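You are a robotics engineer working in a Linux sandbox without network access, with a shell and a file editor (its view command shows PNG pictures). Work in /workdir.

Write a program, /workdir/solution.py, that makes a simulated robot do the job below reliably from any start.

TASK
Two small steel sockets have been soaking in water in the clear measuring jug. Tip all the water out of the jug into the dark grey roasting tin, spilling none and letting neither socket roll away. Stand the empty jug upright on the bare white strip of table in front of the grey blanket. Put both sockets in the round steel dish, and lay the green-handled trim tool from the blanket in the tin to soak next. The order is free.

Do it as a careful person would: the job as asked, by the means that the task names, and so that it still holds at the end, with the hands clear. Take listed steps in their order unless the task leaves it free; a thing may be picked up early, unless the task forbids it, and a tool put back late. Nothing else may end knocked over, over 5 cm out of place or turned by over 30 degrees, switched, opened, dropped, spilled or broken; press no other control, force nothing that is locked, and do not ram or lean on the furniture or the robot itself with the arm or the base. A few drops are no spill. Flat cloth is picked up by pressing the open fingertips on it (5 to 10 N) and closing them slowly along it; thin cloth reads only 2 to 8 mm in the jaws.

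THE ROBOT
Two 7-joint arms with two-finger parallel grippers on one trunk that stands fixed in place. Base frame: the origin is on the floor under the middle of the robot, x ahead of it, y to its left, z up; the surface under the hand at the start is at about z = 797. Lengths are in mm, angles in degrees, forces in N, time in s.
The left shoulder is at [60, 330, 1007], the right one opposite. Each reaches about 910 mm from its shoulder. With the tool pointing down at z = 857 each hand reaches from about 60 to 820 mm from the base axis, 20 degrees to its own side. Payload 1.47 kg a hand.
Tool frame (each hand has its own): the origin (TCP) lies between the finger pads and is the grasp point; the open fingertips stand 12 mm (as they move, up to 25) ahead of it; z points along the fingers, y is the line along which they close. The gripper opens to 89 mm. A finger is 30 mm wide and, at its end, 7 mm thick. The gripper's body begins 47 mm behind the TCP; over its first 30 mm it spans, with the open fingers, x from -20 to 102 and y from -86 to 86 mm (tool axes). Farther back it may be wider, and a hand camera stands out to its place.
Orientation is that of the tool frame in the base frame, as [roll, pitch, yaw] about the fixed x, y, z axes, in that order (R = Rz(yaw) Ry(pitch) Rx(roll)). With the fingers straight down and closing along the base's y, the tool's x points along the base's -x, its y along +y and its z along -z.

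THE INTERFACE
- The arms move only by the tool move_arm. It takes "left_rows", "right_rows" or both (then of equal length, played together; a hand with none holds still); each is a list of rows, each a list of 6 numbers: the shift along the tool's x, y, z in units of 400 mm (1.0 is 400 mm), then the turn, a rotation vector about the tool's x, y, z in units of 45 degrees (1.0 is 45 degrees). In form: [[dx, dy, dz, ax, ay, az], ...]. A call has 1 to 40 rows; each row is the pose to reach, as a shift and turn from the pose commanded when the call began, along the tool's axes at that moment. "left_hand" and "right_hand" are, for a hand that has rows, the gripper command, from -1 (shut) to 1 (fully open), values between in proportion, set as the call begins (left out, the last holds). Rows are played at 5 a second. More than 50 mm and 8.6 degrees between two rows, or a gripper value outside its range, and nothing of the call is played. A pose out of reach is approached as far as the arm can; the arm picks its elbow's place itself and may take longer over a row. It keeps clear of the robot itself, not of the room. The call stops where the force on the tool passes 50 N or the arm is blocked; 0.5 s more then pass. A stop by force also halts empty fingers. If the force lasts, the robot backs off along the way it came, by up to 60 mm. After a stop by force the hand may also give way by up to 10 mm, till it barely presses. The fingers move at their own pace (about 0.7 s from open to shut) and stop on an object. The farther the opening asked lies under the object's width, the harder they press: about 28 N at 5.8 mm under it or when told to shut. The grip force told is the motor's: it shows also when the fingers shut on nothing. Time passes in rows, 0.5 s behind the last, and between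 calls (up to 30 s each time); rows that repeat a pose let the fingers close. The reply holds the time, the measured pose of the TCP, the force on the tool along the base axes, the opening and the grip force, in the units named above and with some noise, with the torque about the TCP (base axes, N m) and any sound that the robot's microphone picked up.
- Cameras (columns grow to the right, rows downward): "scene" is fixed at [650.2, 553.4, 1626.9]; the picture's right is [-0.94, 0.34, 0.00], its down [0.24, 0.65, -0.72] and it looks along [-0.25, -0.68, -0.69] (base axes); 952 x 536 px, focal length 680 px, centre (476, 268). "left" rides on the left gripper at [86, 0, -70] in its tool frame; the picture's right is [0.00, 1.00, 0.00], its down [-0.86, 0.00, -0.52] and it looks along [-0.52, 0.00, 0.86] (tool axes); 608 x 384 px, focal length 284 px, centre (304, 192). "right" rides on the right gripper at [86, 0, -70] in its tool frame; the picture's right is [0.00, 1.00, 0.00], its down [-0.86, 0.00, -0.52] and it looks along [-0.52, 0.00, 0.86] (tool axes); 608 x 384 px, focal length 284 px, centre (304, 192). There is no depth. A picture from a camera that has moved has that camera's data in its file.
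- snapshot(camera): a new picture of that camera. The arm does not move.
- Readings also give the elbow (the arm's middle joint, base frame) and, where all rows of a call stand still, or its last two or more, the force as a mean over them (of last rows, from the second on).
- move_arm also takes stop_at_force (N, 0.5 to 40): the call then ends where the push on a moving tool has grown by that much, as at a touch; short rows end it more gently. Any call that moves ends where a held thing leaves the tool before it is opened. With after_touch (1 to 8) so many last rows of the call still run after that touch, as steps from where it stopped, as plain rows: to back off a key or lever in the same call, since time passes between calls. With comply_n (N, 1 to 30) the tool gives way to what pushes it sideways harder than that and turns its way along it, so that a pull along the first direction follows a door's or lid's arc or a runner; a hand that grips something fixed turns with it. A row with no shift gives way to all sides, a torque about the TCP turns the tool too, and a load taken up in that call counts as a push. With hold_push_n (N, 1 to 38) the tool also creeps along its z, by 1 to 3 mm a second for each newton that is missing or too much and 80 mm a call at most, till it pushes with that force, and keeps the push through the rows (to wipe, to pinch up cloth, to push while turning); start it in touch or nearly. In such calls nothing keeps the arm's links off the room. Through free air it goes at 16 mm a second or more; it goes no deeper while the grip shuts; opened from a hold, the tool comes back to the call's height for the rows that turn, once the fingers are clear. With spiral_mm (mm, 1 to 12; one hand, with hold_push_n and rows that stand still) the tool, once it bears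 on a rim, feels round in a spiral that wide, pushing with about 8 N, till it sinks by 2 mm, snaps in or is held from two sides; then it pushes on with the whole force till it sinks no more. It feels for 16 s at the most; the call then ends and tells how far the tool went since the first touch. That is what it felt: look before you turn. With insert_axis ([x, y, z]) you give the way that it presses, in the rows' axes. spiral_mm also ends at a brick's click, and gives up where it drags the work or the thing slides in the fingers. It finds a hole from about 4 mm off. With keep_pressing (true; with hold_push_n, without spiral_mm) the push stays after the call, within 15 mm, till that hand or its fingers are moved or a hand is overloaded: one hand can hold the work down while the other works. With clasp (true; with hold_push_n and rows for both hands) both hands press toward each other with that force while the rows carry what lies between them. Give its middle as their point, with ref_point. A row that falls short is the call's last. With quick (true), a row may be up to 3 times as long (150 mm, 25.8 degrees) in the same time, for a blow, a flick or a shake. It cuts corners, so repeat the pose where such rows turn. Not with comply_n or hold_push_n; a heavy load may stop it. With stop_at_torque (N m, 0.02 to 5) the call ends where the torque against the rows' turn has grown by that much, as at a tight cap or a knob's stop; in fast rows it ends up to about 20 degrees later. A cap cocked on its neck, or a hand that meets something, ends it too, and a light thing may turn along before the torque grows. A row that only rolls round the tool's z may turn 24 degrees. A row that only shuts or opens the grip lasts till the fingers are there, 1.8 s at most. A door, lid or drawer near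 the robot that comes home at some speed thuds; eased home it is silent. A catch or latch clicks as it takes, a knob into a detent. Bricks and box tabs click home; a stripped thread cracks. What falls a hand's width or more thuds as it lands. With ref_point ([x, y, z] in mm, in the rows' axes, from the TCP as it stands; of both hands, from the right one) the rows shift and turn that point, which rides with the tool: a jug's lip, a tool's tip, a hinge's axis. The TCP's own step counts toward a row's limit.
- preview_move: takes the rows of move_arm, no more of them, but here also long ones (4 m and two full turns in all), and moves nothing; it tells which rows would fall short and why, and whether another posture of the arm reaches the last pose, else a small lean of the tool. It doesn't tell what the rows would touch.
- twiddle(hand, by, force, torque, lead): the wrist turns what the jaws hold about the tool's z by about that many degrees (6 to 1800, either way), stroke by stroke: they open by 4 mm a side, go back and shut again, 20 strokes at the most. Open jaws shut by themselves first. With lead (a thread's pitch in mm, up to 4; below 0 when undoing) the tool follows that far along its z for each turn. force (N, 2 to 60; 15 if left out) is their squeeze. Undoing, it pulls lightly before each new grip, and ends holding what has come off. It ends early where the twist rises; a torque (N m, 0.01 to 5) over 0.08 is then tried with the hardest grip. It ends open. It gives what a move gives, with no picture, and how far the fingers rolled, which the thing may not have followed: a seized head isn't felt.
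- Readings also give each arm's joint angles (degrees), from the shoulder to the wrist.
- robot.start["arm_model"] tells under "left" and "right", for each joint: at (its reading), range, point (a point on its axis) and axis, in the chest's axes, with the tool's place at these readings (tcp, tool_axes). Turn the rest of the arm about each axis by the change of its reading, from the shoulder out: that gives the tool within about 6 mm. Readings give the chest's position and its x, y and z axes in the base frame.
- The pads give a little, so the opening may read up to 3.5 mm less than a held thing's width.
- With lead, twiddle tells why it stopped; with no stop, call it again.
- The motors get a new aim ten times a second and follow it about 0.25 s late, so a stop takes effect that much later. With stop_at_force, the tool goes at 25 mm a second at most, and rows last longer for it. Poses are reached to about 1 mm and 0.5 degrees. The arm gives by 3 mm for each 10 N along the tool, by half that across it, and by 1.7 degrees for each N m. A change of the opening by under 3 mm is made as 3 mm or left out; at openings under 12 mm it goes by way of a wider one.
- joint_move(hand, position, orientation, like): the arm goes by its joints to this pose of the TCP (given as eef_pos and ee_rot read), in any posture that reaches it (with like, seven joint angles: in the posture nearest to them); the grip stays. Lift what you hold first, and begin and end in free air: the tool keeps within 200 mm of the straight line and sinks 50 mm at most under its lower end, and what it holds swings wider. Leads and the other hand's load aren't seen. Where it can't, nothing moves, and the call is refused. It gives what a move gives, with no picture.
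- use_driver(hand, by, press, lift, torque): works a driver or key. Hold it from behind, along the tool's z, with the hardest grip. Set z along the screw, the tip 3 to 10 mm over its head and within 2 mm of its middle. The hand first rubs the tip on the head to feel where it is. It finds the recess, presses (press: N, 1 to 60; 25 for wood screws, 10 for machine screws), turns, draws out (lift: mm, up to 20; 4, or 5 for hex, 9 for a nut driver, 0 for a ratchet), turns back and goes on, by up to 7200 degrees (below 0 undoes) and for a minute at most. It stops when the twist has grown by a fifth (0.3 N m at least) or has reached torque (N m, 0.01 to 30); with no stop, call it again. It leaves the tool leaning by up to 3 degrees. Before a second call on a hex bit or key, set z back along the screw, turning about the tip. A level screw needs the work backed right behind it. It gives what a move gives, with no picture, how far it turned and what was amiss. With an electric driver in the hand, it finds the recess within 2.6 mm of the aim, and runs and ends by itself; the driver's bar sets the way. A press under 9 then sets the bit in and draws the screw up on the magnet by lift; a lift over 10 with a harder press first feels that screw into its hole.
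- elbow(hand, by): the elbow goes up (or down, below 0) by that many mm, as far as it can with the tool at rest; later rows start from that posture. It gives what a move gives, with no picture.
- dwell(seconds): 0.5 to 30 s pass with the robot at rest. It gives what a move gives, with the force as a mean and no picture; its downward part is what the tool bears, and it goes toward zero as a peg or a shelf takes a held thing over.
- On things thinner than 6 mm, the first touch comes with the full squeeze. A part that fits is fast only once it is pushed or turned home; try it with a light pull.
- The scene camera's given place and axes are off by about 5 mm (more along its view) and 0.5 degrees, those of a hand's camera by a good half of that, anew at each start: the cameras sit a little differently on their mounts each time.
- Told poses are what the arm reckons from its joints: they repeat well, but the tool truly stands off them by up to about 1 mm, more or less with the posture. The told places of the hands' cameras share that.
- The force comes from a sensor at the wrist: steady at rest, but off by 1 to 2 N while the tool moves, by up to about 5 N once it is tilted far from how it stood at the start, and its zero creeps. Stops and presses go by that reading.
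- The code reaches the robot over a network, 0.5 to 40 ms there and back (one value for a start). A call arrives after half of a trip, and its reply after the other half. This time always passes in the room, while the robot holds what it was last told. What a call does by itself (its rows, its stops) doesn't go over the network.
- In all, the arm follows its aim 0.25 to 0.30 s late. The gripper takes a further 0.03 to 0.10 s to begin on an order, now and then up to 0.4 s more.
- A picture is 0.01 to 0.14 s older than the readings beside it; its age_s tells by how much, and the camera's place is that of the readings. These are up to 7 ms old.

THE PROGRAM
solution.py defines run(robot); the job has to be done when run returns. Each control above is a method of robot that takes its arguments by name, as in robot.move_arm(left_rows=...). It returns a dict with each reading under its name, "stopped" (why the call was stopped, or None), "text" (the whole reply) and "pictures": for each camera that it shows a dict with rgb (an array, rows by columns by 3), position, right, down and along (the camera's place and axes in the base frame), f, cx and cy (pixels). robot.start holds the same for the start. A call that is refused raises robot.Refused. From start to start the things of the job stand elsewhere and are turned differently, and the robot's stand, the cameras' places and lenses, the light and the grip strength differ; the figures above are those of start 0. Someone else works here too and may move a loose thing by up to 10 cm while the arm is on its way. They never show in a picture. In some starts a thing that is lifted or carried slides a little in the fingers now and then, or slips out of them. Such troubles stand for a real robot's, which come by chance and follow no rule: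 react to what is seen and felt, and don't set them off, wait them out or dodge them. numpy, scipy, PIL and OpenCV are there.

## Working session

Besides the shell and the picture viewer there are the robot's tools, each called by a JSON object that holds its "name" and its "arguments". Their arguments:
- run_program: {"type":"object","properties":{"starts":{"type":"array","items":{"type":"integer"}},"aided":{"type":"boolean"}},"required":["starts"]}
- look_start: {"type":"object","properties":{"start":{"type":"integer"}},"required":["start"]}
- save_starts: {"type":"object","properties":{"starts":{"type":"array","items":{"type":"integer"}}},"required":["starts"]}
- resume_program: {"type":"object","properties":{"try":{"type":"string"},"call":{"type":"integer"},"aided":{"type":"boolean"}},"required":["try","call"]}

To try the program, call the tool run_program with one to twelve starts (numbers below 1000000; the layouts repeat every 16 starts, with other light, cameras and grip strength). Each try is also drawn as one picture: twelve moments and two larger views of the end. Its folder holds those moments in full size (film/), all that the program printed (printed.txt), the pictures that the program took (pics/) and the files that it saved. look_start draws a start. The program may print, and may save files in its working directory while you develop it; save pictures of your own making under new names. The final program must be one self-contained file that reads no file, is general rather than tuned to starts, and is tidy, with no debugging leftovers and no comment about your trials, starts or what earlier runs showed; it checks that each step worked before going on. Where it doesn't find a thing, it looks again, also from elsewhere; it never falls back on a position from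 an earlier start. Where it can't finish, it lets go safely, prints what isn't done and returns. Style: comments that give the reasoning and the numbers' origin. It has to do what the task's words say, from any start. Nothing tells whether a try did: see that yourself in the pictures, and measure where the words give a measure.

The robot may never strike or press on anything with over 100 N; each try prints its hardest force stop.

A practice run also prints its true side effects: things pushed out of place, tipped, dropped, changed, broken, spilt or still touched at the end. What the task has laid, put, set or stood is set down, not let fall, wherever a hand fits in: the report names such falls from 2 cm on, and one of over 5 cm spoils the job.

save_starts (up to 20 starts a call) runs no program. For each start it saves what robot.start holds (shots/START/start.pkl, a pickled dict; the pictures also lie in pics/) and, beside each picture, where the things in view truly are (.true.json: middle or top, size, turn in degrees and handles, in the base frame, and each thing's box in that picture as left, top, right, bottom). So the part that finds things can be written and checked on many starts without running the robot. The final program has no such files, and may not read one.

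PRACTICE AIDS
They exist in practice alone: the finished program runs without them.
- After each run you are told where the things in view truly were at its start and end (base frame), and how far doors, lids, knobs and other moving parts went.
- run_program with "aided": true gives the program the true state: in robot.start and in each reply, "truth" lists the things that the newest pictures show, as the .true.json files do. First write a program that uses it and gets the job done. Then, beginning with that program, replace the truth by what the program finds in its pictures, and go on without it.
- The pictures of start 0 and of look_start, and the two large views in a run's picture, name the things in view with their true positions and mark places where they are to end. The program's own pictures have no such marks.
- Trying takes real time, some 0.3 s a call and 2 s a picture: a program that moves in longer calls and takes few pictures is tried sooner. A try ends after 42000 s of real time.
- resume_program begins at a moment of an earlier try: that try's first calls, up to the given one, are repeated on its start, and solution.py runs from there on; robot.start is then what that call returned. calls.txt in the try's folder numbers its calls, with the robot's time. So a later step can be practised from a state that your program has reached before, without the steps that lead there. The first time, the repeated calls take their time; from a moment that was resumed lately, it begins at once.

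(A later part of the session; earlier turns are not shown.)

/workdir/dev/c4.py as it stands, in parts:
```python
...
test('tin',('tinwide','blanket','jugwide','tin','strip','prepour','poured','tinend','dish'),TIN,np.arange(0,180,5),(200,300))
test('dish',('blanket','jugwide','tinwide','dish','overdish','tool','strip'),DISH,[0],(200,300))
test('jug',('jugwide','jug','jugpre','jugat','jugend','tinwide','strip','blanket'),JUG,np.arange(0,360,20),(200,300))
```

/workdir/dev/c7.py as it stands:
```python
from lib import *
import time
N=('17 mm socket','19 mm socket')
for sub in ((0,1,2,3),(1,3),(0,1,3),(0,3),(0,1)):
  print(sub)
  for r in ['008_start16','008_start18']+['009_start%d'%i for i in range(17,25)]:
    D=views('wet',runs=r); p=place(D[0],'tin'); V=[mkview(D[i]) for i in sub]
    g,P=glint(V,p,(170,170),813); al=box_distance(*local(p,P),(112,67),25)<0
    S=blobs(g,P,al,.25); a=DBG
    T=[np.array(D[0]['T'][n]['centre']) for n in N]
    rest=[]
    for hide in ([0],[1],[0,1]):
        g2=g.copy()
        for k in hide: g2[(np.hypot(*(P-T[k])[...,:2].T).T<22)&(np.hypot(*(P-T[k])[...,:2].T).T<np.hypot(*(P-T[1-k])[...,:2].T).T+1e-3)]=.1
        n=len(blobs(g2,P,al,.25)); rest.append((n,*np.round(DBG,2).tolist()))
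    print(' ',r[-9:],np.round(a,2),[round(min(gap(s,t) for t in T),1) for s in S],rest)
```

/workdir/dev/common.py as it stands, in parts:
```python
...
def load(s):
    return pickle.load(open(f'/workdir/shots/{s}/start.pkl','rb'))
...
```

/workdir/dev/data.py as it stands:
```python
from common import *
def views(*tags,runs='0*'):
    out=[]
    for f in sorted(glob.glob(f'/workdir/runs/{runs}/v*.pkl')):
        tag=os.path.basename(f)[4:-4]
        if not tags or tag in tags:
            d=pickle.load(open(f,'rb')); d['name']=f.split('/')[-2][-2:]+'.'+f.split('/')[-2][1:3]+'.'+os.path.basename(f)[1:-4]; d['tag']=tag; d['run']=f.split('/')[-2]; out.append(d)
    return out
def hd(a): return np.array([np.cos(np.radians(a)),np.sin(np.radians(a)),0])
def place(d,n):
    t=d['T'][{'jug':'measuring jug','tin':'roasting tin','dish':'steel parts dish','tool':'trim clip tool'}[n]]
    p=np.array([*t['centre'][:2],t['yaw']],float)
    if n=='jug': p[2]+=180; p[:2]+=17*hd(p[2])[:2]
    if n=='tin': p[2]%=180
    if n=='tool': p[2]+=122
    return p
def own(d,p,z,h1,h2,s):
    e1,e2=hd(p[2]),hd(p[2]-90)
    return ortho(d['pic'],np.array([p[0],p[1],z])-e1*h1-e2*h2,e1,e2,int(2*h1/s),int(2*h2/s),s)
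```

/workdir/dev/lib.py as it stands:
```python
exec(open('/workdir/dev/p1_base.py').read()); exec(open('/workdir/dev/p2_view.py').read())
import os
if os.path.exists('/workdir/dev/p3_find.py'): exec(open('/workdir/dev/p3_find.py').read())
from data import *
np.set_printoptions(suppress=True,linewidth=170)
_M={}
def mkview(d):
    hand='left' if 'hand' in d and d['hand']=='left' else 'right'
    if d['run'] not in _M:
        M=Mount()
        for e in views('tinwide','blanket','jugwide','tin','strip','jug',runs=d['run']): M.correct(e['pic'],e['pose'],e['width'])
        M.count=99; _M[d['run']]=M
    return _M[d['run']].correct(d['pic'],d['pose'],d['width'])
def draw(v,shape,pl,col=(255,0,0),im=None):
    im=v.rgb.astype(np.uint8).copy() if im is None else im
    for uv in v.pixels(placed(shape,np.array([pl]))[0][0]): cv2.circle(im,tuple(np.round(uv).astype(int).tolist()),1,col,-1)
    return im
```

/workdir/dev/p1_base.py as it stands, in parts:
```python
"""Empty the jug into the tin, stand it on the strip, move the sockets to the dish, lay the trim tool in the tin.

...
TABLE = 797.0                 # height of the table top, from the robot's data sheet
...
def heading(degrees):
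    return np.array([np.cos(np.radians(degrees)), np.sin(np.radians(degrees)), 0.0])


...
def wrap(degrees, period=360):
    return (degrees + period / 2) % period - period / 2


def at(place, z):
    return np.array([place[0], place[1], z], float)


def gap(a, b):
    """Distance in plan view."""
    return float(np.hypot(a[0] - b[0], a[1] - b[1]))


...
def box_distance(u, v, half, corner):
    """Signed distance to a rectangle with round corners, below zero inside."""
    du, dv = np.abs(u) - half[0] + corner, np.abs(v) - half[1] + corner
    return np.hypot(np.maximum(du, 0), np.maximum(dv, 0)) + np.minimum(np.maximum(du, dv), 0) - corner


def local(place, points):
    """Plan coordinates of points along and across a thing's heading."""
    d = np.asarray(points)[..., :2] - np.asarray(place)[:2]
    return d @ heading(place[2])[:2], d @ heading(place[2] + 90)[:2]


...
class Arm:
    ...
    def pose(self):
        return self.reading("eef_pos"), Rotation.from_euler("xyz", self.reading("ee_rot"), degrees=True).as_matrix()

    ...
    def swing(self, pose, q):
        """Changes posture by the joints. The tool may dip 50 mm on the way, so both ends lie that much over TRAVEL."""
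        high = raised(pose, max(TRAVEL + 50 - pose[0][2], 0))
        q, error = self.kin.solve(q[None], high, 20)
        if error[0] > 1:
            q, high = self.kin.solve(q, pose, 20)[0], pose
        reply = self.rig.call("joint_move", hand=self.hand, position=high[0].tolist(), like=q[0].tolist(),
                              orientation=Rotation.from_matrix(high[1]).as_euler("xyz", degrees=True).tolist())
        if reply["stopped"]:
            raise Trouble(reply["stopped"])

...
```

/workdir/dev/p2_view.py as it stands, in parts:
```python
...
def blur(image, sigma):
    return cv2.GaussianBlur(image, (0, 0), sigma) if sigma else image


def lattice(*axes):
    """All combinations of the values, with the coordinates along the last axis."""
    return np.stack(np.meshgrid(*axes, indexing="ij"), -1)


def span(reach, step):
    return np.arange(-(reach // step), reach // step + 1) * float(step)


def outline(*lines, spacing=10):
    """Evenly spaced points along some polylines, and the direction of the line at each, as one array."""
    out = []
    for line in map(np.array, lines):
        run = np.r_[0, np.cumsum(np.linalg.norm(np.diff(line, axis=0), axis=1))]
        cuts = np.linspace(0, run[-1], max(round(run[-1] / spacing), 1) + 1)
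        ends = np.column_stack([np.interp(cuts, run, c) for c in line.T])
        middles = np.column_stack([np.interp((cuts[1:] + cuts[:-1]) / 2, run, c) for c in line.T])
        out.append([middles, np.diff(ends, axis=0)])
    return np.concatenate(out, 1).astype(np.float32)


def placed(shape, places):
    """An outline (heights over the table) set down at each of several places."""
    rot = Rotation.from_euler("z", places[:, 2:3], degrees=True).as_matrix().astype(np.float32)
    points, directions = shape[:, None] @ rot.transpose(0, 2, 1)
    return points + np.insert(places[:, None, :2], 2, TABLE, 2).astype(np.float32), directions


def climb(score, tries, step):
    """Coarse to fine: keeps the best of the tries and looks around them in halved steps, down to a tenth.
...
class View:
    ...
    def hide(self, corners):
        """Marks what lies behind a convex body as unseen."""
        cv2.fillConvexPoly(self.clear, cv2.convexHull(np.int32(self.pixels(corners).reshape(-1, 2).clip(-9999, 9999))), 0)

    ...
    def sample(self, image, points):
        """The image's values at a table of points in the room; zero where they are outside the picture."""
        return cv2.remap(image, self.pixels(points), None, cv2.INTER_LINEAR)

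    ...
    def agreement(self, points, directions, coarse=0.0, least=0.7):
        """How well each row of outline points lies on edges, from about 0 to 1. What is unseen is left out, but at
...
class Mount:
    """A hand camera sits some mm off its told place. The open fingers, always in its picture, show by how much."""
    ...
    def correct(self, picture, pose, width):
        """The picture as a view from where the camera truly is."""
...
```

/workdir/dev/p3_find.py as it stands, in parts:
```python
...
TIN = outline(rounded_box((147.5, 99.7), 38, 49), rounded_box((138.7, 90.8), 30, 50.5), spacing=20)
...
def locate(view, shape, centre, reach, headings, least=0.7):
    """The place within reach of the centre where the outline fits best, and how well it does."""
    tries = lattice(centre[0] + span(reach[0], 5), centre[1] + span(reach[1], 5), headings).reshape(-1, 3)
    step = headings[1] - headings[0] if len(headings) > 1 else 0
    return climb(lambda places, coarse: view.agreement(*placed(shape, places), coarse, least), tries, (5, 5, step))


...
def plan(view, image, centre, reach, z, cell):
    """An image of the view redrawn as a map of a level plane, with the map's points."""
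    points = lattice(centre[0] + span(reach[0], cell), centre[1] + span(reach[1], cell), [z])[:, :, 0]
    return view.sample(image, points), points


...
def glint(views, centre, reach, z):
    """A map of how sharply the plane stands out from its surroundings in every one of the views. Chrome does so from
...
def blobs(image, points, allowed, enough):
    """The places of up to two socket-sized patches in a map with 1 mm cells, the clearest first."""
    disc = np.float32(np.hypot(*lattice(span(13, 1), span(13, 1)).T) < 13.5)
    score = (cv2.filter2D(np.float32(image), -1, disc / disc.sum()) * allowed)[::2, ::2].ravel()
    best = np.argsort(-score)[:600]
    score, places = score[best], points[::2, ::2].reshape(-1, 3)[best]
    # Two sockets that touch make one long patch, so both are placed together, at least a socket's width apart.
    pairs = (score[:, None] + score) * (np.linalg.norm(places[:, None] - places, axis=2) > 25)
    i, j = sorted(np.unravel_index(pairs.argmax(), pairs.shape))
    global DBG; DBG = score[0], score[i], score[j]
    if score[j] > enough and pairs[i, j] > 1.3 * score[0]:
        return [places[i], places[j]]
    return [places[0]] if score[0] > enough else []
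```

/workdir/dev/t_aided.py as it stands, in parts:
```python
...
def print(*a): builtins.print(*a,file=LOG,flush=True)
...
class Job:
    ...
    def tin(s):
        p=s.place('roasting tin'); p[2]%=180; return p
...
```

```bash
cd /workdir/dev; sed -i 's/^import time/import time,lib/; s/=DBG/=lib.DBG/; s/round(DBG/round(lib.DBG/' c7.py; python c7.py
```

```text
(0, 1, 2, 3)
  8_start16 [0.56 0.56 0.45] [1.0, 1.4] [(1, 0.44999998807907104, 0.4399999976158142, 0.2199999988079071), (2, 0.5600000023841858, 0.46000000834465027, 0.3100000023841858), (0, 0.20000000298023224, 0.20000000298023224, 0.18000000715255737)]
  8_start18 [0.65 0.65 0.53] [1.4, 3.6] [(1, 0.5299999713897705, 0.5299999713897705, 0.23000000417232513), (2, 0.6499999761581421, 0.5099999904632568, 0.36000001430511475), (0, 0.23000000417232513, 0.23000000417232513, 0.20999999344348907)]
  9_start17 [0.6 0.6 0.5] [1.0, 2.8] [(1, 0.5, 0.5, 0.20999999344348907), (2, 0.6000000238418579, 0.550000011920929, 0.2800000011920929), (0, 0.20999999344348907, 0.20999999344348907, 0.20000000298023224)]
  9_start18 [0.52 0.52 0.46] [5.4, 2.2] [(1, 0.5199999809265137, 0.5199999809265137, 0.2199999988079071), (1, 0.46000000834465027, 0.46000000834465027, 0.2199999988079071), (0, 0.2199999988079071, 0.2199999988079071, 0.20999999344348907)]
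  9_start19 [0.65 0.65 0.49] [0.0, 3.2] [(1, 0.49000000953674316, 0.49000000953674316, 0.1899999976158142), (2, 0.6499999761581421, 0.5600000023841858, 0.33000001311302185), (0, 0.1899999976158142, 0.1899999976158142, 0.1899999976158142)]
  9_start20 [0.66 0.66 0.51] [2.0, 5.1] [(1, 0.5, 0.5, 0.2199999988079071), (1, 0.6600000262260437, 0.6600000262260437, 0.2199999988079071), (0, 0.2199999988079071, 0.2199999988079071, 0.20999999344348907)]
  9_start21 [0.53 0.53 0.44] [5.1, 2.0] [(1, 0.5299999713897705, 0.5299999713897705, 0.20999999344348907), (1, 0.4399999976158142, 0.4399999976158142, 0.20999999344348907), (0, 0.20999999344348907, 0.20999999344348907, 0.1899999976158142)]
  9_start22 [0.63 0.63 0.53] [4.0, 3.0] [(1, 0.5299999713897705, 0.5299999713897705, 0.2199999988079071), (1, 0.6299999952316284, 0.6299999952316284, 0.2199999988079071), (0, 0.2199999988079071, 0.2199999988079071, 0.20000000298023224)]
  9_start23 [0.65 0.65 0.52] [1.4, 3.6] [(1, 0.5199999809265137, 0.5199999809265137, 0.20000000298023224), (2, 0.6399999856948853, 0.5400000214576721, 0.33000001311302185), (0, 0.20000000298023224, 0.20000000298023224, 0.20000000298023224)]
  9_start24 [0.58 0.58 0.56] [2.2, 7.3] [(1, 0.5600000023841858, 0.5600000023841858, 0.23000000417232513), (2, 0.5799999833106995, 0.44999998807907104, 0.4300000071525574), (0, 0.23000000417232513, 0.23000000417232513, 0.2199999988079071)]
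(1, 3)
  8_start16 [0.63 0.63 0.51] [2.2, 3.2] [(2, 0.5099999904632568, 0.49000000953674316, 0.3100000023841858), (1, 0.6299999952316284, 0.6299999952316284, 0.23000000417232513), (0, 0.23000000417232513, 0.23000000417232513, 0.2199999988079071)]
  8_start18 [0.68 0.68 0.59] [3.2, 5.4] [(2, 0.5899999737739563, 0.5899999737739563, 0.30000001192092896), (2, 0.6800000071525574, 0.6399999856948853, 0.3499999940395355), (1, 0.30000001192092896, 0.30000001192092896, 0.23999999463558197)]
  9_start17 [0.65 0.65 0.64] [1.0, 2.0] [(2, 0.6399999856948853, 0.6399999856948853, 0.25999999046325684), (2, 0.6499999761581421, 0.6499999761581421, 0.25999999046325684), (1, 0.25999999046325684, 0.25999999046325684, 0.25)]
  9_start18 [0.61 0.61 0.55] [1.0, 5.4] [(2, 0.550000011920929, 0.550000011920929, 0.25999999046325684), (2, 0.6100000143051147, 0.6100000143051147, 0.25999999046325684), (1, 0.25999999046325684, 0.25999999046325684, 0.23999999463558197)]
  9_start19 [0.7  0.7  0.55] [0.0, 3.2] [(2, 0.550000011920929, 0.550000011920929, 0.2800000011920929), (2, 0.699999988079071, 0.6100000143051147, 0.3799999952316284), (1, 0.2800000011920929, 0.2800000011920929, 0.23000000417232513)]
  9_start20 [0.7  0.67 0.6 ] [2.8, 7.6] [(2, 0.5600000023841858, 0.5600000023841858, 0.3400000035762787), (2, 0.6899999976158142, 0.6899999976158142, 0.3400000035762787), (2, 0.3400000035762787, 0.3400000035762787, 0.28999999165534973)]
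  9_start21 [0.57 0.57 0.55] [7.1, 0.0] [(1, 0.5699999928474426, 0.5699999928474426, 0.25), (1, 0.550000011920929, 0.550000011920929, 0.25), (0, 0.25, 0.25, 0.23000000417232513)]
  9_start22 [0.7  0.7  0.65] [2.0, 3.0] [(2, 0.6499999761581421, 0.550000011920929, 0.3700000047683716), (2, 0.699999988079071, 0.5199999809265137, 0.46000000834465027), (2, 0.25999999046325684, 0.25999999046325684, 0.25999999046325684)]
  9_start23 [0.67 0.67 0.6 ] [3.2, 5.4] [(1, 0.6100000143051147, 0.6100000143051147, 0.25), (2, 0.6600000262260437, 0.5699999928474426, 0.38999998569488525), (0, 0.25, 0.25, 0.23000000417232513)]
  9_start24 [0.61 0.61 0.6 ] [4.1, 7.3] [(2, 0.6000000238418579, 0.6000000238418579, 0.3100000023841858), (2, 0.6100000143051147, 0.5299999713897705, 0.41999998688697815), (2, 0.3100000023841858, 0.3100000023841858, 0.30000001192092896)]
(0, 1, 3)
  8_start16 [0.59 0.59 0.47] [1.0, 1.4] [(1, 0.4699999988079071, 0.46000000834465027, 0.23000000417232513), (2, 0.5899999737739563, 0.4000000059604645, 0.38999998569488525), (0, 0.20000000298023224, 0.20000000298023224, 0.1899999976158142)]
  8_start18 [0.65 0.65 0.56] [1.4, 5.4] [(2, 0.5600000023841858, 0.5600000023841858, 0.25999999046325684), (2, 0.6499999761581421, 0.6499999761581421, 0.25999999046325684), (1, 0.25999999046325684, 0.25999999046325684, 0.23000000417232513)]
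  9_start17 [0.61 0.61 0.52] [1.0, 4.5] [(1, 0.5199999809265137, 0.5199999809265137, 0.23000000417232513), (1, 0.6100000143051147, 0.6100000143051147, 0.23000000417232513), (0, 0.23000000417232513, 0.23000000417232513, 0.20999999344348907)]
  9_start18 [0.53 0.53 0.49] [5.4, 3.6] [(1, 0.5299999713897705, 0.5299999713897705, 0.23000000417232513), (1, 0.49000000953674316, 0.49000000953674316, 0.23000000417232513), (0, 0.23000000417232513, 0.23000000417232513, 0.2199999988079071)]
  9_start19 [0.68 0.68 0.53] [0.0, 3.2] [(1, 0.5299999713897705, 0.5299999713897705, 0.23000000417232513), (2, 0.6800000071525574, 0.5799999833106995, 0.33000001311302185), (0, 0.23000000417232513, 0.23000000417232513, 0.20000000298023224)]
  9_start20 [0.67 0.66 0.53] [2.8, 5.8] [(1, 0.5099999904632568, 0.5099999904632568, 0.25), (1, 0.6700000166893005, 0.6700000166893005, 0.25), (0, 0.25, 0.25, 0.20999999344348907)]
  9_start21 [0.54 0.54 0.46] [5.1, 2.8] [(1, 0.5400000214576721, 0.5400000214576721, 0.2199999988079071), (1, 0.46000000834465027, 0.46000000834465027, 0.2199999988079071), (0, 0.2199999988079071, 0.2199999988079071, 0.20999999344348907)]
  9_start22 [0.64 0.64 0.59] [2.0, 3.0] [(1, 0.5899999737739563, 0.5899999737739563, 0.2199999988079071), (1, 0.6399999856948853, 0.6399999856948853, 0.2199999988079071), (0, 0.2199999988079071, 0.2199999988079071, 0.20999999344348907)]
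  9_start23 [0.66 0.66 0.54] [1.4, 3.6] [(1, 0.5400000214576721, 0.5400000214576721, 0.2199999988079071), (2, 0.6499999761581421, 0.44999998807907104, 0.4300000071525574), (0, 0.2199999988079071, 0.2199999988079071, 0.20999999344348907)]
  9_start24 [0.61 0.61 0.59] [2.2, 7.3] [(2, 0.5899999737739563, 0.5899999737739563, 0.28999999165534973), (2, 0.6100000143051147, 0.5, 0.4399999976158142), (1, 0.28999999165534973, 0.28999999165534973, 0.25)]
(0, 3)
  8_start16 [0.63 0.63 0.5 ] [1.0, 1.4] [(2, 0.5, 0.47999998927116394, 0.25999999046325684), (2, 0.6299999952316284, 0.44999998807907104, 0.4000000059604645), (0, 0.20999999344348907, 0.20999999344348907, 0.20000000298023224)]
  8_start18 [0.69 0.69 0.61] [1.4, 5.4] [(2, 0.6100000143051147, 0.6100000143051147, 0.27000001072883606), (2, 0.6899999976158142, 0.6899999976158142, 0.27000001072883606), (1, 0.27000001072883606, 0.27000001072883606, 0.23000000417232513)]
  9_start17 [0.62 0.62 0.55] [1.0, 4.5] [(1, 0.550000011920929, 0.550000011920929, 0.23999999463558197), (1, 0.6200000047683716, 0.6200000047683716, 0.23999999463558197), (0, 0.23999999463558197, 0.23999999463558197, 0.23000000417232513)]
  9_start18 [0.57 0.57 0.5 ] [7.3, 3.6] [(1, 0.5699999928474426, 0.5699999928474426, 0.25), (1, 0.5, 0.5, 0.25), (0, 0.25, 0.25, 0.23999999463558197)]
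  9_start19 [0.7  0.7  0.55] [0.0, 4.2] [(1, 0.550000011920929, 0.550000011920929, 0.2199999988079071), (2, 0.699999988079071, 0.6800000071525574, 0.2800000011920929), (0, 0.20999999344348907, 0.20999999344348907, 0.20000000298023224)]
  9_start20 [0.71 0.7  0.53] [2.8, 5.8] [(2, 0.5099999904632568, 0.5099999904632568, 0.25), (2, 0.7099999785423279, 0.6800000071525574, 0.30000001192092896), (1, 0.25, 0.25, 0.23999999463558197)]
  9_start21 [0.55 0.55 0.48] [5.1, 2.8] [(1, 0.550000011920929, 0.550000011920929, 0.25), (1, 0.47999998927116394, 0.47999998927116394, 0.25), (0, 0.25, 0.25, 0.23000000417232513)]
  9_start22 [0.68 0.68 0.61] [4.0, 3.0] [(1, 0.6100000143051147, 0.6100000143051147, 0.23999999463558197), (1, 0.6800000071525574, 0.6800000071525574, 0.23999999463558197), (0, 0.23999999463558197, 0.23999999463558197, 0.23999999463558197)]
  9_start23 [0.7  0.69 0.57] [1.4, 3.6] [(1, 0.5699999928474426, 0.5699999928474426, 0.23000000417232513), (2, 0.6800000071525574, 0.5099999904632568, 0.4099999964237213), (0, 0.23000000417232513, 0.23000000417232513, 0.2199999988079071)]
  9_start24 [0.66 0.66 0.6 ] [2.2, 5.4] [(2, 0.6000000238418579, 0.6000000238418579, 0.2800000011920929), (2, 0.6600000262260437, 0.5099999904632568, 0.49000000953674316), (2, 0.2800000011920929, 0.2800000011920929, 0.25)]
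(0, 1)
  8_start16 [0.6  0.6  0.49] [1.0, 1.4] [(2, 0.49000000953674316, 0.49000000953674316, 0.25999999046325684), (1, 0.6000000238418579, 0.6000000238418579, 0.23000000417232513), (0, 0.23000000417232513, 0.23000000417232513, 0.23000000417232513)]
  8_start18 [0.66 0.66 0.57] [1.4, 3.6] [(2, 0.5699999928474426, 0.5699999928474426, 0.28999999165534973), (2, 0.6600000262260437, 0.6600000262260437, 0.28999999165534973), (2, 0.28999999165534973, 0.28999999165534973, 0.27000001072883606)]
  9_start17 [0.64 0.64 0.54] [1.0, 4.5] [(2, 0.5400000214576721, 0.5400000214576721, 0.25999999046325684), (2, 0.6399999856948853, 0.6399999856948853, 0.25999999046325684), (1, 0.25999999046325684, 0.25999999046325684, 0.25)]
  9_start18 [0.56 0.56 0.5 ] [6.4, 2.2] [(2, 0.5600000023841858, 0.5600000023841858, 0.2800000011920929), (2, 0.5, 0.5, 0.2800000011920929), (1, 0.2800000011920929, 0.2800000011920929, 0.25)]
  9_start19 [0.68 0.68 0.57] [0.0, 3.2] [(2, 0.5699999928474426, 0.5699999928474426, 0.25999999046325684), (2, 0.6800000071525574, 0.5, 0.44999998807907104), (1, 0.25999999046325684, 0.25999999046325684, 0.25)]
  9_start20 [0.69 0.68 0.55] [2.8, 5.8] [(2, 0.5199999809265137, 0.5199999809265137, 0.30000001192092896), (2, 0.6899999976158142, 0.6899999976158142, 0.30000001192092896), (2, 0.30000001192092896, 0.30000001192092896, 0.25999999046325684)]
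  9_start21 [0.57 0.57 0.48] [5.1, 2.8] [(2, 0.5699999928474426, 0.5699999928474426, 0.2800000011920929), (2, 0.47999998927116394, 0.47999998927116394, 0.2800000011920929), (1, 0.2800000011920929, 0.2800000011920929, 0.23000000417232513)]
  9_start22 [0.66 0.66 0.59] [2.0, 3.0] [(2, 0.5899999737739563, 0.5899999737739563, 0.25), (2, 0.6600000262260437, 0.6600000262260437, 0.25), (1, 0.25, 0.25, 0.25)]
  9_start23 [0.67 0.67 0.54] [1.4, 3.6] [(2, 0.5400000214576721, 0.5400000214576721, 0.27000001072883606), (2, 0.6600000262260437, 0.6600000262260437, 0.27000001072883606), (2, 0.27000001072883606, 0.27000001072883606, 0.27000001072883606)]
  9_start24 [0.65 0.65 0.64] [9.8, 2.2] [(2, 0.6399999856948853, 0.6399999856948853, 0.3100000023841858), (2, 0.6399999856948853, 0.5199999809265137, 0.5), (2, 0.3100000023841858, 0.3100000023841858, 0.28999999165534973)]
```

```bash
cd /workdir/dev; python - <<'EOF'
s=open('p3_find.py').read()
s=s.replace("if score[j] > enough and pairs[i, j] > 1.3 * score[0]:","if score[j] > enough and (gap(places[i], places[j]) > 40 or pairs[i, j] > 1.66 * score[0]):")
open('p3_find.py','w').write(s)
EOF
cat > c8.py <<'EOF'
from lib import *
import time,lib
N=('17 mm socket','19 mm socket')
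f=lambda a:' '.join('%.2f'%x for x in a)
print('orientation')
for r in ['008_start16','008_start18']+['009_start%d'%i for i in range(17,25)]:
    D=views('wet',runs=r); p=place(D[0],'tin'); V=[mkview(D[i]) for i in (0,1,3)]
    g,P=glint(V,p,(170,170),813); S=blobs(g,P,box_distance(*local(p,P),(112,67),25)<0,.35); o=[]
    for s in S:
        t=min((D[0]['T'][n] for n in N),key=lambda t:gap(t['centre'],s)); z=0;m=0
        for v in V:
            L,Q=plan(v,v.light,s,(16,16),815,1); gx,gy=np.gradient(blur(L,.8)); w=np.hypot(*(Q-s)[...,:2].T).T<15
            c=(gx+1j*gy)[w]; z+=(c*c/(abs(c)+.05)).sum(); m+=(abs(c)**2/(abs(c)+.05)).sum()
        o.append((t['name'][:2],t['tilt'],round(wrap(np.degrees(np.angle(z))/2-t['yaw'],180)),round(float(abs(z)/m),2)))
    print(r,o)
print('pre')
for d in views('sockpre',runs='009*'):
    v=mkview(d); t=min((d['T'][n] for n in N),key=lambda t:gap(t['centre'],v.pose[0])); p=place(d,'tin')
    g,P=glint([v],t['centre'],(50,50),813); S=blobs(g,P,np.hypot(*(P-t['centre'])[...,:2].T).T<10,.3)
    q,sc=locate(v,TIN,p,(120,120),p[2]+span(15,5),.35); q2,sc2=locate(v,TIN,p,(5,5),[p[2]],.35)
    print(d['name'],f(lib.DBG[:1]),[round(gap(s,t['centre']),1) for s in S[:1]],(q-p).round(),round(sc,2),round(sc2,2))
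print('dish')
for tag in ('dish','blanket','tool','overdish'):
  for d in views(tag,runs='009*'):
    v=mkview(d); p=place(d,'dish'); g,P=glint([v],p,(70,70),824); R=np.hypot(*(P-at(p,0))[...,:2].T).T
    S=blobs(g*(R<58),P,R<50,.3); print(d['name'],f(lib.DBG),[round(min(gap(s,d['T'][n]['centre']) for n in N),1) for s in S])
EOF
python c8.py
```

```text
orientation
008_start16 [('17', 90, 0, 0.66), ('19', 180, 83, 0.21)]
008_start18 [('17', 90, -1, 0.44), ('19', 76, -48, 0.08)]
009_start17 [('17', 90, 0, 0.32), ('19', 180, -54, 0.06)]
009_start18 [('19', 90, 1, 0.3), ('17', 180, 64, 0.08)]
009_start19 [('17', 90, 1, 0.57), ('19', 90, 2, 0.23)]
009_start20 [('17', 90, -1, 0.45), ('19', 90, 8, 0.12)]
009_start21 [('19', 90, 1, 0.22), ('17', 0, -44, 0.11)]
009_start22 [('17', 180, -81, 0.16), ('19', 76, -14, 0.17)]
009_start23 [('17', 90, -1, 0.41), ('19', 90, 1, 0.08)]
009_start24 [('17', 80, 21, 0.38), ('19', 90, 5, 0.23)]
pre
17.09.18_sockpre 0.68 [5.7] [ 0.  2. -0.] 0.64 0.63
18.09.18_sockpre 0.72 [8.2] [ 2. -1.  1.] 0.79 0.58
18.09.22_sockpre 0.70 [5.7] [-6. -1.  0.] 0.36 0.35
19.09.18_sockpre 0.77 [4.5] [-19.  13.   1.] 0.46 0.27
19.09.22_sockpre 0.61 [4.5] [-1.  0.  0.] 0.56 0.56
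20.09.18_sockpre 0.80 [2.8] [-3.  0.  0.] 0.55 0.55
20.09.22_sockpre 0.63 [5.7] [ 4.  3. -1.] 0.69 0.61
21.09.18_sockpre 0.55 [0.0] [-0.  0. -1.] 0.88 0.58
21.09.22_sockpre 0.70 [8.2] [-0.  0. -0.] 0.45 0.44
22.09.18_sockpre 0.74 [8.0] [-0.  8.  0.] 0.53 0.53
22.09.22_sockpre 0.60 [4.5] [ 3. -4.  0.] 0.56 0.55
23.09.18_sockpre 0.76 [8.2] [-2. -3.  0.] 0.65 0.65
23.09.22_sockpre 0.70 [7.2] [-1.  1.  0.] 0.6 0.55
24.09.18_sockpre 0.59 [2.0] [ 0. -2.  0.] 0.58 0.55
24.09.22_sockpre 0.69 [6.3] [-8.  0.  0.] 0.47 0.43
dish
18.09.25_dish 0.67 0.67 0.43 [7.1]
19.09.25_dish 0.72 0.72 0.67 [0.0, 5.0]
20.09.25_dish 0.65 0.65 0.65 [1.4, 7.3]
21.09.25_dish 0.65 0.65 0.36 [4.5]
22.09.25_dish 0.67 0.67 0.42 [9.2]
23.09.25_dish 0.62 0.62 0.58 [3.2, 4.1]
24.09.25_dish 0.75 0.75 0.69 [2.2, 5.8]
17.09.01_blanket 0.16 0.16 0.15 []
18.09.01_blanket 0.22 0.22 0.21 []
19.09.01_blanket 0.17 0.17 0.17 []
20.09.01_blanket 0.28 0.27 0.27 []
21.09.01_blanket 0.28 0.28 0.15 []
22.09.01_blanket 0.08 0.08 0.07 []
23.09.01_blanket 0.18 0.18 0.16 []
24.09.01_blanket 0.20 0.20 0.19 []
18.09.26_tool 0.68 0.68 0.63 [5.8, 11.2]
19.09.26_tool 0.72 0.72 0.69 [6.3, 2.2]
20.09.26_tool 0.65 0.65 0.61 [7.3, 13.3]
21.09.26_tool 0.66 0.66 0.53 [2.0, 5.7]
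22.09.26_tool 0.67 0.67 0.65 [3.6, 14.1]
23.09.26_tool 0.69 0.69 0.64 [4.1, 13.3]
24.09.26_tool 0.73 0.73 0.64 [7.6, 3.6]
18.09.20_overdish 0.38 0.38 0.37 [25.5, 23.5]
18.09.24_overdish 0.74 0.68 0.46 [6.7]
19.09.20_overdish 0.35 0.35 0.33 [27.6, 43.2]
19.09.24_overdish 0.62 0.62 0.57 [14.0, 28.6]
20.09.20_overdish 0.48 0.48 0.42 [32.8, 27.1]
20.09.24_overdish 0.73 0.73 0.66 [26.6, 12.1]
21.09.20_overdish 0.49 0.45 0.37 [40.2, 65.5]
21.09.24_overdish 0.63 0.63 0.63 [12.6, 41.6]
22.09.20_overdish 0.37 0.37 0.33 [23.7, 43.0]
22.09.24_overdish 0.74 0.74 0.69 [29.5, 4.0]
23.09.20_overdish 0.39 0.39 0.38 [63.5, 36.8]
23.09.24_overdish 0.79 0.69 0.66 [14.8, 15.8]
24.09.20_overdish 0.60 0.60 0.31 [35.4]
24.09.24_overdish 0.71 0.70 0.68 [25.2, 7.8]
```

```bash
cd /workdir/runs/009_start22; head -30 calls.txt | cut -c1-150; wc -l calls.txt; tail -2 calls.txt | cut -c1-150; ls pics | head -8; ls pics | wc -l; grep -n -E "MOVED|INHAND|stood|empty" log.txt | cut -c1-170; ls -la --time-style=full-iso ../009_start*/calls.txt ../008*/calls.txt ../008*/solution.py ../009_start17/solution.py | cut -c30-
```

```text
1 2.8 s joint_move
2 6.7 s joint_move
3 7.8 s move_arm
4 7.8 s snapshot
5 10.2 s move_arm
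6 10.2 s snapshot
7 13.2 s move_arm
8 13.3 s snapshot
9 17.2 s move_arm
10 17.3 s snapshot
11 20.2 s move_arm
12 20.3 s snapshot
13 26.1 s move_arm
14 26.1 s snapshot
15 27.9 s move_arm
16 27.9 s snapshot
17 29.3 s dwell
18 32.8 s move_arm
19 32.8 s snapshot
20 34.6 s move_arm
21 36.5 s move_arm
22 37.9 s dwell
23 37.9 s snapshot
24 44.5 s move_arm
25 44.5 s snapshot
26 45.8 s dwell
27 50.4 s move_arm
28 50.4 s snapshot
29 59.0 s move_arm
30 60.1 s move_arm
117 calls.txt
116 220.1 s move_arm
117 220.1 s snapshot
000_left.json
000_left.png
000_right.json
000_right.png
000_scene.json
000_scene.png
005_right.json
005_right.png
68
3:  INHAND 34.6 measuring jug [  0. -59.  42.   0.  20.  29.] tilt 0 tcp [450.  94. 907.] w 50.0
5:  INHAND 36.5 measuring jug [ -0. -58.  52.  -0.  21.  37.] tilt 2 tcp [450.  93. 987.] w 50.4
15:  INHAND 76.7 measuring jug [  0. -60.  54.   3.  20.  43.] tilt 1 tcp [ 315. -469.  985.] w 49.1
19:stood 86.6 right [ 376.5 -763.5  920.4] F [-0.4 -0.2  0. ] T [-0.02 -0.17 -0.01] w 49.1 23.4 q [ -6.  28. -58. 101.  28.  68. -74.]
20:empty 1.4000000000000001
21:  MOVED 93.0 measuring jug [375.0, -701.0, 869.0] [388.0, -734.0, 869.0] -87.0 -87.0
22:  MOVED 94.9 measuring jug [388.0, -734.0, 869.0] [411.0, -794.0, 869.0] -87.0 -88.0
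30:  INHAND 129.1 17 mm socket [-0. -0. 13.] tilt 180 tcp [ 374. -321.  828.] w 20.8
40:  INHAND 163.4 19 mm socket [ 1. -1. 16.] tilt 75 tcp [ 293. -287.  828.] w 33.6
47:  INHAND 200.3 trim clip tool [65.  1. 15.] tilt 2 tcp [ 631. -236.  828.] w 34.0
49:  INHAND 206.3 trim clip tool [64.  1. 20.] tilt 5 tcp [ 290. -424.  917.] w 34.0
9 1970-01-01 00:00:00.000000000 +0000 ../008_start16/calls.txt
3 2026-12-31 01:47:40.789001818 +0000 ../008_start16/solution.py
7 1970-01-01 00:00:00.000000000 +0000 ../008_start18/calls.txt
3 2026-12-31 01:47:40.990112662 +0000 ../008_start18/solution.py
8 1970-01-01 00:00:00.000000000 +0000 ../009_start17/calls.txt
1 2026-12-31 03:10:51.872399917 +0000 ../009_start17/solution.py
3 1970-01-01 00:00:00.000000000 +0000 ../009_start18/calls.txt
2 1970-01-01 00:00:00.000000000 +0000 ../009_start19/calls.txt
5 1970-01-01 00:00:00.000000000 +0000 ../009_start20/calls.txt
0 1970-01-01 00:00:00.000000000 +0000 ../009_start21/calls.txt
4 1970-01-01 00:00:00.000000000 +0000 ../009_start22/calls.txt
2 1970-01-01 00:00:00.000000000 +0000 ../009_start23/calls.txt
8 1970-01-01 00:00:00.000000000 +0000 ../009_start24/calls.txt
```

```bash
cd /workdir/dev; cat > p3_find.py <<'EOF'
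# ---------------------------------------------------------------------------------------------- the things
# Sizes are the things' own, measured in pictures from above. Outlines are in each thing's axes, heights over the table.

def circle(radius, height, start=0, end=360):
    return [radius * heading(a) + Z * height for a in np.linspace(start, end, 49)]


def rounded_box(half, corner, height):
    line = [np.sign(heading(quarter + 45)) * [half[0] - corner, half[1] - corner, 0] + p
            for quarter in (0, 90, 180, 270) for p in circle(corner, height, quarter, quarter + 90)]
    return line + line[:1]


def mirrored(line, height):
    return [[(x, side * y, height) for x, y in line] for side in (-1, 1)]


class Thing:
    """Something that is known by its outline. Clutter fits an outline by about 0.3; enough lies between that and
    the fit of the thing itself. period is the turn after which it looks the same, turns the step to search in."""

    def __init__(self, name, shape, enough, period=360, turns=5):
        self.name, self.shape, self.enough, self.period, self.turns = name, shape, enough, period, turns

    def fit(self, view, centre, reach, headings, least):
        """The place within reach of the centre where the outline fits best, and how well it does."""
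        tries = lattice(centre[0] + span(reach, 5), centre[1] + span(reach, 5), headings).reshape(-1, 3)
        return climb(lambda places, coarse: view.agreement(*placed(self.shape, places), coarse, least),
                     tries, (5, 5, self.turns if self.period else 0))

    def locate(self, view, centre, reach):
        return self.fit(view, centre, reach, np.arange(0, self.period or 1, self.turns), 0.7)

    def follow(self, view, place):
        """For a close view that may show only a part of the thing: the old place while that fits, else the place to
        which it was pushed (100 mm at most), or None. Parts fit in several places, hence the margin for a new one."""
        swing = self.turns * np.arange(-3, 4) if self.period else np.zeros(1)
        _, old_fit = self.fit(view, place, 5, [place[2]], 0.45)
        new, new_fit = self.fit(view, place, 120, place[2] + swing, 0.45)
        if gap(new, place) > 10 and new_fit > old_fit + 0.1:
            return new if new_fit > 0.85 * self.enough else None
        return place if old_fit > 0.7 * self.enough else None


class GreenThing(Thing):
    """A thing whose outline counts only around a green patch of a handle's size (240 to 4000 mm2)."""

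    def locate(self, view, centre, reach):
        r, g, b = blur(view.rgb, 0.7).transpose(2, 0, 1)
        points = level(centre, reach + 60, TABLE + 25, 2)
        green = view.sample(np.minimum(g - r, g - b) / (g + 20) * view.clear, points) > 0.13
        labels, count = ndimage.label(ndimage.binary_dilation(green, iterations=6))
        patches = [points[green & (labels == k + 1)] for k in range(count)]
        fits = [Thing.locate(self, view, patch.mean(0), 25) for patch in patches if 60 < len(patch) < 1000]
        return max(fits, key=lambda fit: fit[1], default=(None, 0))


# The tin's x runs along it: the outer and the inner edge of its rim.
TIN = Thing("tin", outline(rounded_box((147.5, 99.7), 38, 49), rounded_box((138.7, 90.8), 30, 50.5), spacing=20), 0.6, 180)
# The dish: its rim and the edge of its raised floor.
DISH = Thing("dish", outline(circle(74.5, 45), circle(63.2, 16), spacing=14), 0.55, 0)
# The jug's x runs from its axis to the spout: rim, spout, foot, and the top and the bar of the handle.
JUG = Thing("jug", np.concatenate([
    outline(circle(60, 145, 45, 315), *mirrored([(42.4, 42.4), (60, 19), (68, 7), (70, 0)], 145)),
    outline(circle(49.5, 1.5), spacing=16),
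    outline(*mirrored([(-63, 10), (-96, 10)], 126), spacing=6)], 1), 0.4, 360, 12)
# The trim tool's x runs from the thickest part of the handle to the fork: handle, collar, shaft and fork.
TOOL = GreenThing("trim tool", outline(
    *mirrored([(-60, 0), (-59, 7), (-55, 12), (-45, 15.5), (-30, 16.8), (-10, 16.8), (10, 15.3), (25, 13.3), (40, 12.5),
               (62, 14.5), (63, 0)], 19),
    *mirrored([(82, 2.8), (147, 2.8), (175, 8.5), (188, 9.5)], 16), spacing=7), 0.43)


def glint(views, points):
    """A map (1 mm cells) of how sharply things stand out from their surroundings in every one of the views. Chrome
    does so from all sides, whereas the lamps' reflections in water or steel move with the camera."""
    least = np.inf
    for view in views:
        seen = view.sample(view.clear, points) > 0.99
        light = blur(np.where(seen, view.sample(view.light, points), np.median(view.light)), 0.8)
        ground = cv2.medianBlur(np.uint8(light * 45), 41) / np.float32(45)
        edges = np.minimum(np.hypot(*np.gradient(light)) / 0.12, 1)
        spots = np.minimum(np.abs(light - ground) / 0.35, 1)
        least = np.minimum(least, np.where(seen, np.sqrt(blur(edges, 2) * blur(spots, 2)), np.inf))
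    return np.where(np.isfinite(least), least, 0)


def change(before, now, points):
    """A map of the small things that differ between two views from the same place, on the scale of glint."""
    seen = before.sample(before.clear, points) * now.sample(now.clear, points) > 0.99
    difference = blur((now.sample(now.light, points) - before.sample(before.light, points)) * seen, 1)
    shade = cv2.medianBlur(np.uint8(np.clip(128 + difference * 60, 0, 255)), 51) / np.float32(60) - 128 / 60
    return np.minimum(np.abs(difference - shade) / 0.25, 1) * seen


def sockets_in(image, points, allowed):
    """The places of up to two socket-sized patches (26 mm) in such a map, the clearer first. A socket averages
    0.45 or more, drops and ripples less than 0.3."""
    disc = np.float32(np.linalg.norm(level((0, 0), 13, 0, 1), axis=2) < 13.5)
    score = (cv2.filter2D(np.float32(image), -1, disc / disc.sum()) * allowed)[::2, ::2].ravel()
    best = np.argsort(-score)[:600]
    score, places = score[best], points[::2, ::2].reshape(-1, 3)[best]
    # Two sockets that touch make one long patch, so both are placed together, at least a socket's width apart.
    # Two discs on one socket reach only about 1.5 times the score of one.
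    pairs = (score[:, None] + score) * (np.linalg.norm(places[:, None] - places, axis=2) > 25)
    i, j = sorted(np.unravel_index(pairs.argmax(), pairs.shape))
    if score[j] > 0.34 and (gap(places[i], places[j]) > 34 or pairs[i, j] > 1.66 * score[0]):
        return [places[i], places[j]]
    return [places[0]] if score[0] > 0.34 else []


def crosswise(views, socket):
    """The heading square to a lying socket, whose highlights run along it. For a standing one any heading will do."""
    points, total = level(socket, 16, socket[2], 1), 0
    for view in views:
        gx, gy = np.gradient(blur(view.sample(view.light, points), 0.8))
        slope = (gx + 1j * gy)[np.linalg.norm(points - socket, axis=2) < 15]
        total += np.sum(slope ** 2 / (np.abs(slope) + 0.05))
    return np.degrees(np.angle(total)) / 2


def blanket_edge(view, around):
    """The x at which the white table ends at the blanket's black binding, near a place in front of it; or None."""
    points = lattice(around[0] + np.arange(-120, 300, 2), around[1] + span(100, 4), [TABLE])[:, :, 0]
    seen = view.sample(view.clear, points) > 0.99
    profile = np.ma.median(np.ma.array(view.sample(view.light, points), mask=~seen), 1).filled(np.nan)
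    # The binding is 25 mm wide and has about a quarter of the table's brightness: a step of 1.2 in logarithms.
    steps = np.nan_to_num([profile[i - 30:i].mean() - profile[i:i + 9].mean() for i in range(30, len(profile) - 9)])
    return points[30 + steps.argmax(), 0, 0] if steps.max() > 0.6 else None


def bare(view, place):
    """Whether the table is seen to be bare under a jug at this place. Shadows and stains keep over half its brightness."""
    points = level(place, 70, TABLE, 2)
    light = view.sample(view.light, points)
    return np.mean((view.sample(view.clear, points) > 0.99) & (light > np.percentile(view.light, 85) - 0.65)) > 0.95

EOF
python - <<'EOF'
s=open('p2_view.py').read()
s=s.replace('''def outline(*lines''','''def level(centre, reach, z, cell):
    """The points of a square map of a level plane."""
    return lattice(centre[0] + span(reach, cell), centre[1] + span(reach, cell), [z])[:, :, 0]


def outline(*lines''')
open('p2_view.py','w').write(s)
EOF
cat > c9.py <<'EOF'
from lib import *
import time
rng=np.random.default_rng(0)
def P(d,n):
    p=place(d,n)
    if n=='tool': p[:2]-=65*heading(p[2])[:2]
    if n=='jug': p[:2]-=2.5*heading(p[2])[:2]
    if n=='dish': p[2]=0
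    return p
for n,th,tags in (('tin',TIN,('prepour','tilt45','poured','sockpre','toolover')),('dish',DISH,('overdish',)),('jug',JUG,('jugpre',)),('tool',TOOL,('toolpre',))):
  for tag in tags:
    o=[];t=time.time();m=[]
    for d in views(tag,runs='009*'):
        v=mkview(d); p=P(d,n)
        if tag=='toolover': v.hide(lattice((-62,85),(-19,19),(0,32))@v.pose[1].T+v.pose[0])
        q=p+np.r_[rng.normal(0,1.2,2),rng.normal(0,.5)]
        r=th.follow(v,q); of=th.fit(v,q,5,[q[2]],.45)[1]
        o.append(('ok' if r is q else 'NONE' if r is None else 'MOVED%d'%gap(r,p))+':%.2f'%of)
        for k in range(2):
            q=p+np.r_[heading(rng.uniform(0,360))[:2]*rng.uniform(25,100),rng.normal(0,2)]; r=th.follow(v,q)
            m.append('STALE%d'%gap(q,p) if r is q else 'none' if r is None else '%d'%gap(r,p))
    print(n,tag,'%.1fs'%((time.time()-t)/len(o)/3),*o,'\n      moved:',*m,flush=True)
for d in views('strip',runs='009*'):
    v=mkview(d); tin=place(d,'tin'); e=blanket_edge(v,tin+[0,-360,0]); print(d['name'],e,d['T']['bare table strip']['top'][0]+135,[int(bare(v,(e-125,tin[1]-k))) for k in range(100,560,30)])
for s in range(16):
    st=load(s); o=[]
    for h in ('left','right'):
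        M=Mount(); M.correct(st['pictures'][h],(np.zeros(3),np.eye(3)),88.7); o.append(np.r_[M.offset,M.quality].round(2))
    print(s,*o)
EOF
python c9.py
```

```text
tin prepour 0.2s ok:0.70 ok:0.70 ok:0.70 ok:0.67 ok:0.69 ok:0.69 ok:0.70 ok:0.68 
      moved: 1 1 0 0 1 1 1 1 0 0 0 0 1 1 3 3
tin tilt45 0.1s ok:0.55 ok:0.44 ok:0.47 ok:0.54 ok:0.49 NONE:0.40 ok:0.44 NONE:0.32 
      moved: 1 1 none none none none 2 2 none none none none none none none none
tin poured 0.1s ok:0.65 ok:0.69 ok:0.70 ok:0.68 ok:0.62 ok:0.61 ok:0.67 ok:0.61 
      moved: 1 1 0 0 0 0 1 1 0 0 0 0 1 1 3 3
tin sockpre 0.1s ok:0.50 ok:0.62 NONE:0.28 NONE:0.21 ok:0.43 ok:0.42 ok:0.54 ok:0.87 NONE:0.35 NONE:0.42 ok:0.46 ok:0.51 ok:0.46 ok:0.45 NONE:0.36 
      moved: none none 2 2 none none none none none none none none 4 5 0 0 none none none none none none none none none none none none none none
tin toolover 0.1s ok:0.70 ok:0.74 ok:0.73 ok:0.79 ok:0.73 ok:0.73 ok:0.50 
      moved: 0 0 1 1 1 1 0 0 0 0 0 STALE37 none none
dish overdish 0.0s ok:0.69 ok:0.74 NONE:0.37 ok:0.71 ok:0.79 ok:0.69 ok:0.76 ok:0.74 ok:0.78 ok:0.64 ok:0.70 ok:0.78 ok:0.80 ok:0.80 
      moved: 0 1 1 1 none none 0 0 1 1 6 6 0 0 0 0 0 1 5 5 3 3 1 1 1 1 1 1
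jug jugpre 0.1s ok:0.41 ok:0.43 ok:0.42 ok:0.36 ok:0.40 ok:0.45 ok:0.42 ok:0.46 
      moved: 3 3 2 3 3 3 1 0 3 3 3 3 4 4 2 2
tool toolpre 0.1s ok:0.49 ok:0.45 ok:0.49 ok:0.47 ok:0.47 ok:0.44 ok:0.48 
      moved: 2 0 2 1 3 2 0 2 3 3 1 2 1 1
17.09.04_strip 476.0 460.0 [0, 0, 0, 0, 1, 1, 1, 1, 1, 1, 1, 1, 1, 1, 1, 1]
18.09.04_strip 576.0 560.0 [0, 0, 0, 0, 1, 1, 1, 1, 1, 1, 1, 1, 1, 1, 1, 1]
19.09.04_strip 577.0 560.0 [0, 0, 0, 0, 1, 1, 1, 1, 1, 1, 1, 1, 1, 1, 1, 1]
20.09.04_strip 525.0 510.0 [0, 0, 0, 0, 1, 1, 1, 1, 1, 1, 1, 1, 1, 1, 1, 1]
21.09.04_strip 479.0 460.0 [0, 0, 0, 0, 1, 1, 1, 1, 1, 1, 1, 1, 1, 1, 1, 1]
22.09.04_strip 528.0 510.0 [0, 0, 0, 0, 1, 1, 1, 1, 1, 1, 1, 1, 1, 1, 1, 1]
23.09.04_strip 576.0 560.0 [0, 0, 0, 0, 1, 1, 1, 1, 1, 1, 1, 1, 1, 1, 1, 1]
24.09.04_strip 579.0 560.0 [0, 0, 0, 0, 1, 1, 1, 1, 1, 1, 1, 1, 1, 1, 1, 1]
0 [-1.25 -3.67  0.55  0.86] [ 1.95  0.62 -7.34  0.78]
1 [-1.33  3.12  0.23  0.86] [-2.66  0.55  0.7   0.84]
2 [-1.41 -0.39 -2.11  0.88] [-2.34  0.78 -1.95  0.78]
3 [-2.34  1.41 -1.33  0.84] [ 2.27 -0.55 -7.42  0.75]
4 [ 0.08 -1.41  0.94  0.84] [ 2.34  1.88 -0.08  0.75]
5 [ 0.78  0.16 -2.19  0.92] [-0.94  1.8   1.64  0.77]
6 [ 0.47  1.72 -5.08  0.85] [ 1.64  0.23 -3.98  0.73]
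7 [-1.95 -1.8   1.72  0.83] [ 1.48  2.58 -2.73  0.78]
8 [-2.5   0.62  4.53  0.88] [ 0.55 -2.11 -2.34  0.77]
9 [1.88 0.   0.7  0.87] [-3.36 -2.58  3.91  0.64]
10 [ 3.05  4.45 -3.91  0.84] [-2.73 -0.86  3.2   0.77]
11 [ 1.33 -1.95 -0.08  0.84] [ 1.72  0.23 -0.94  0.84]
12 [-0.7  -1.56 -1.48  0.84] [-3.36  0.08  1.64  0.78]
13 [ 2.66  0.94 -1.17  0.9 ] [-2.19  0.7   2.42  0.75]
14 [-1.72 -1.95  0.39  0.83] [-2.5  -0.23  0.94  0.75]
15 [ 0.31 -0.39  0.39  0.83] [-3.75  1.56  0.62  0.79]
```

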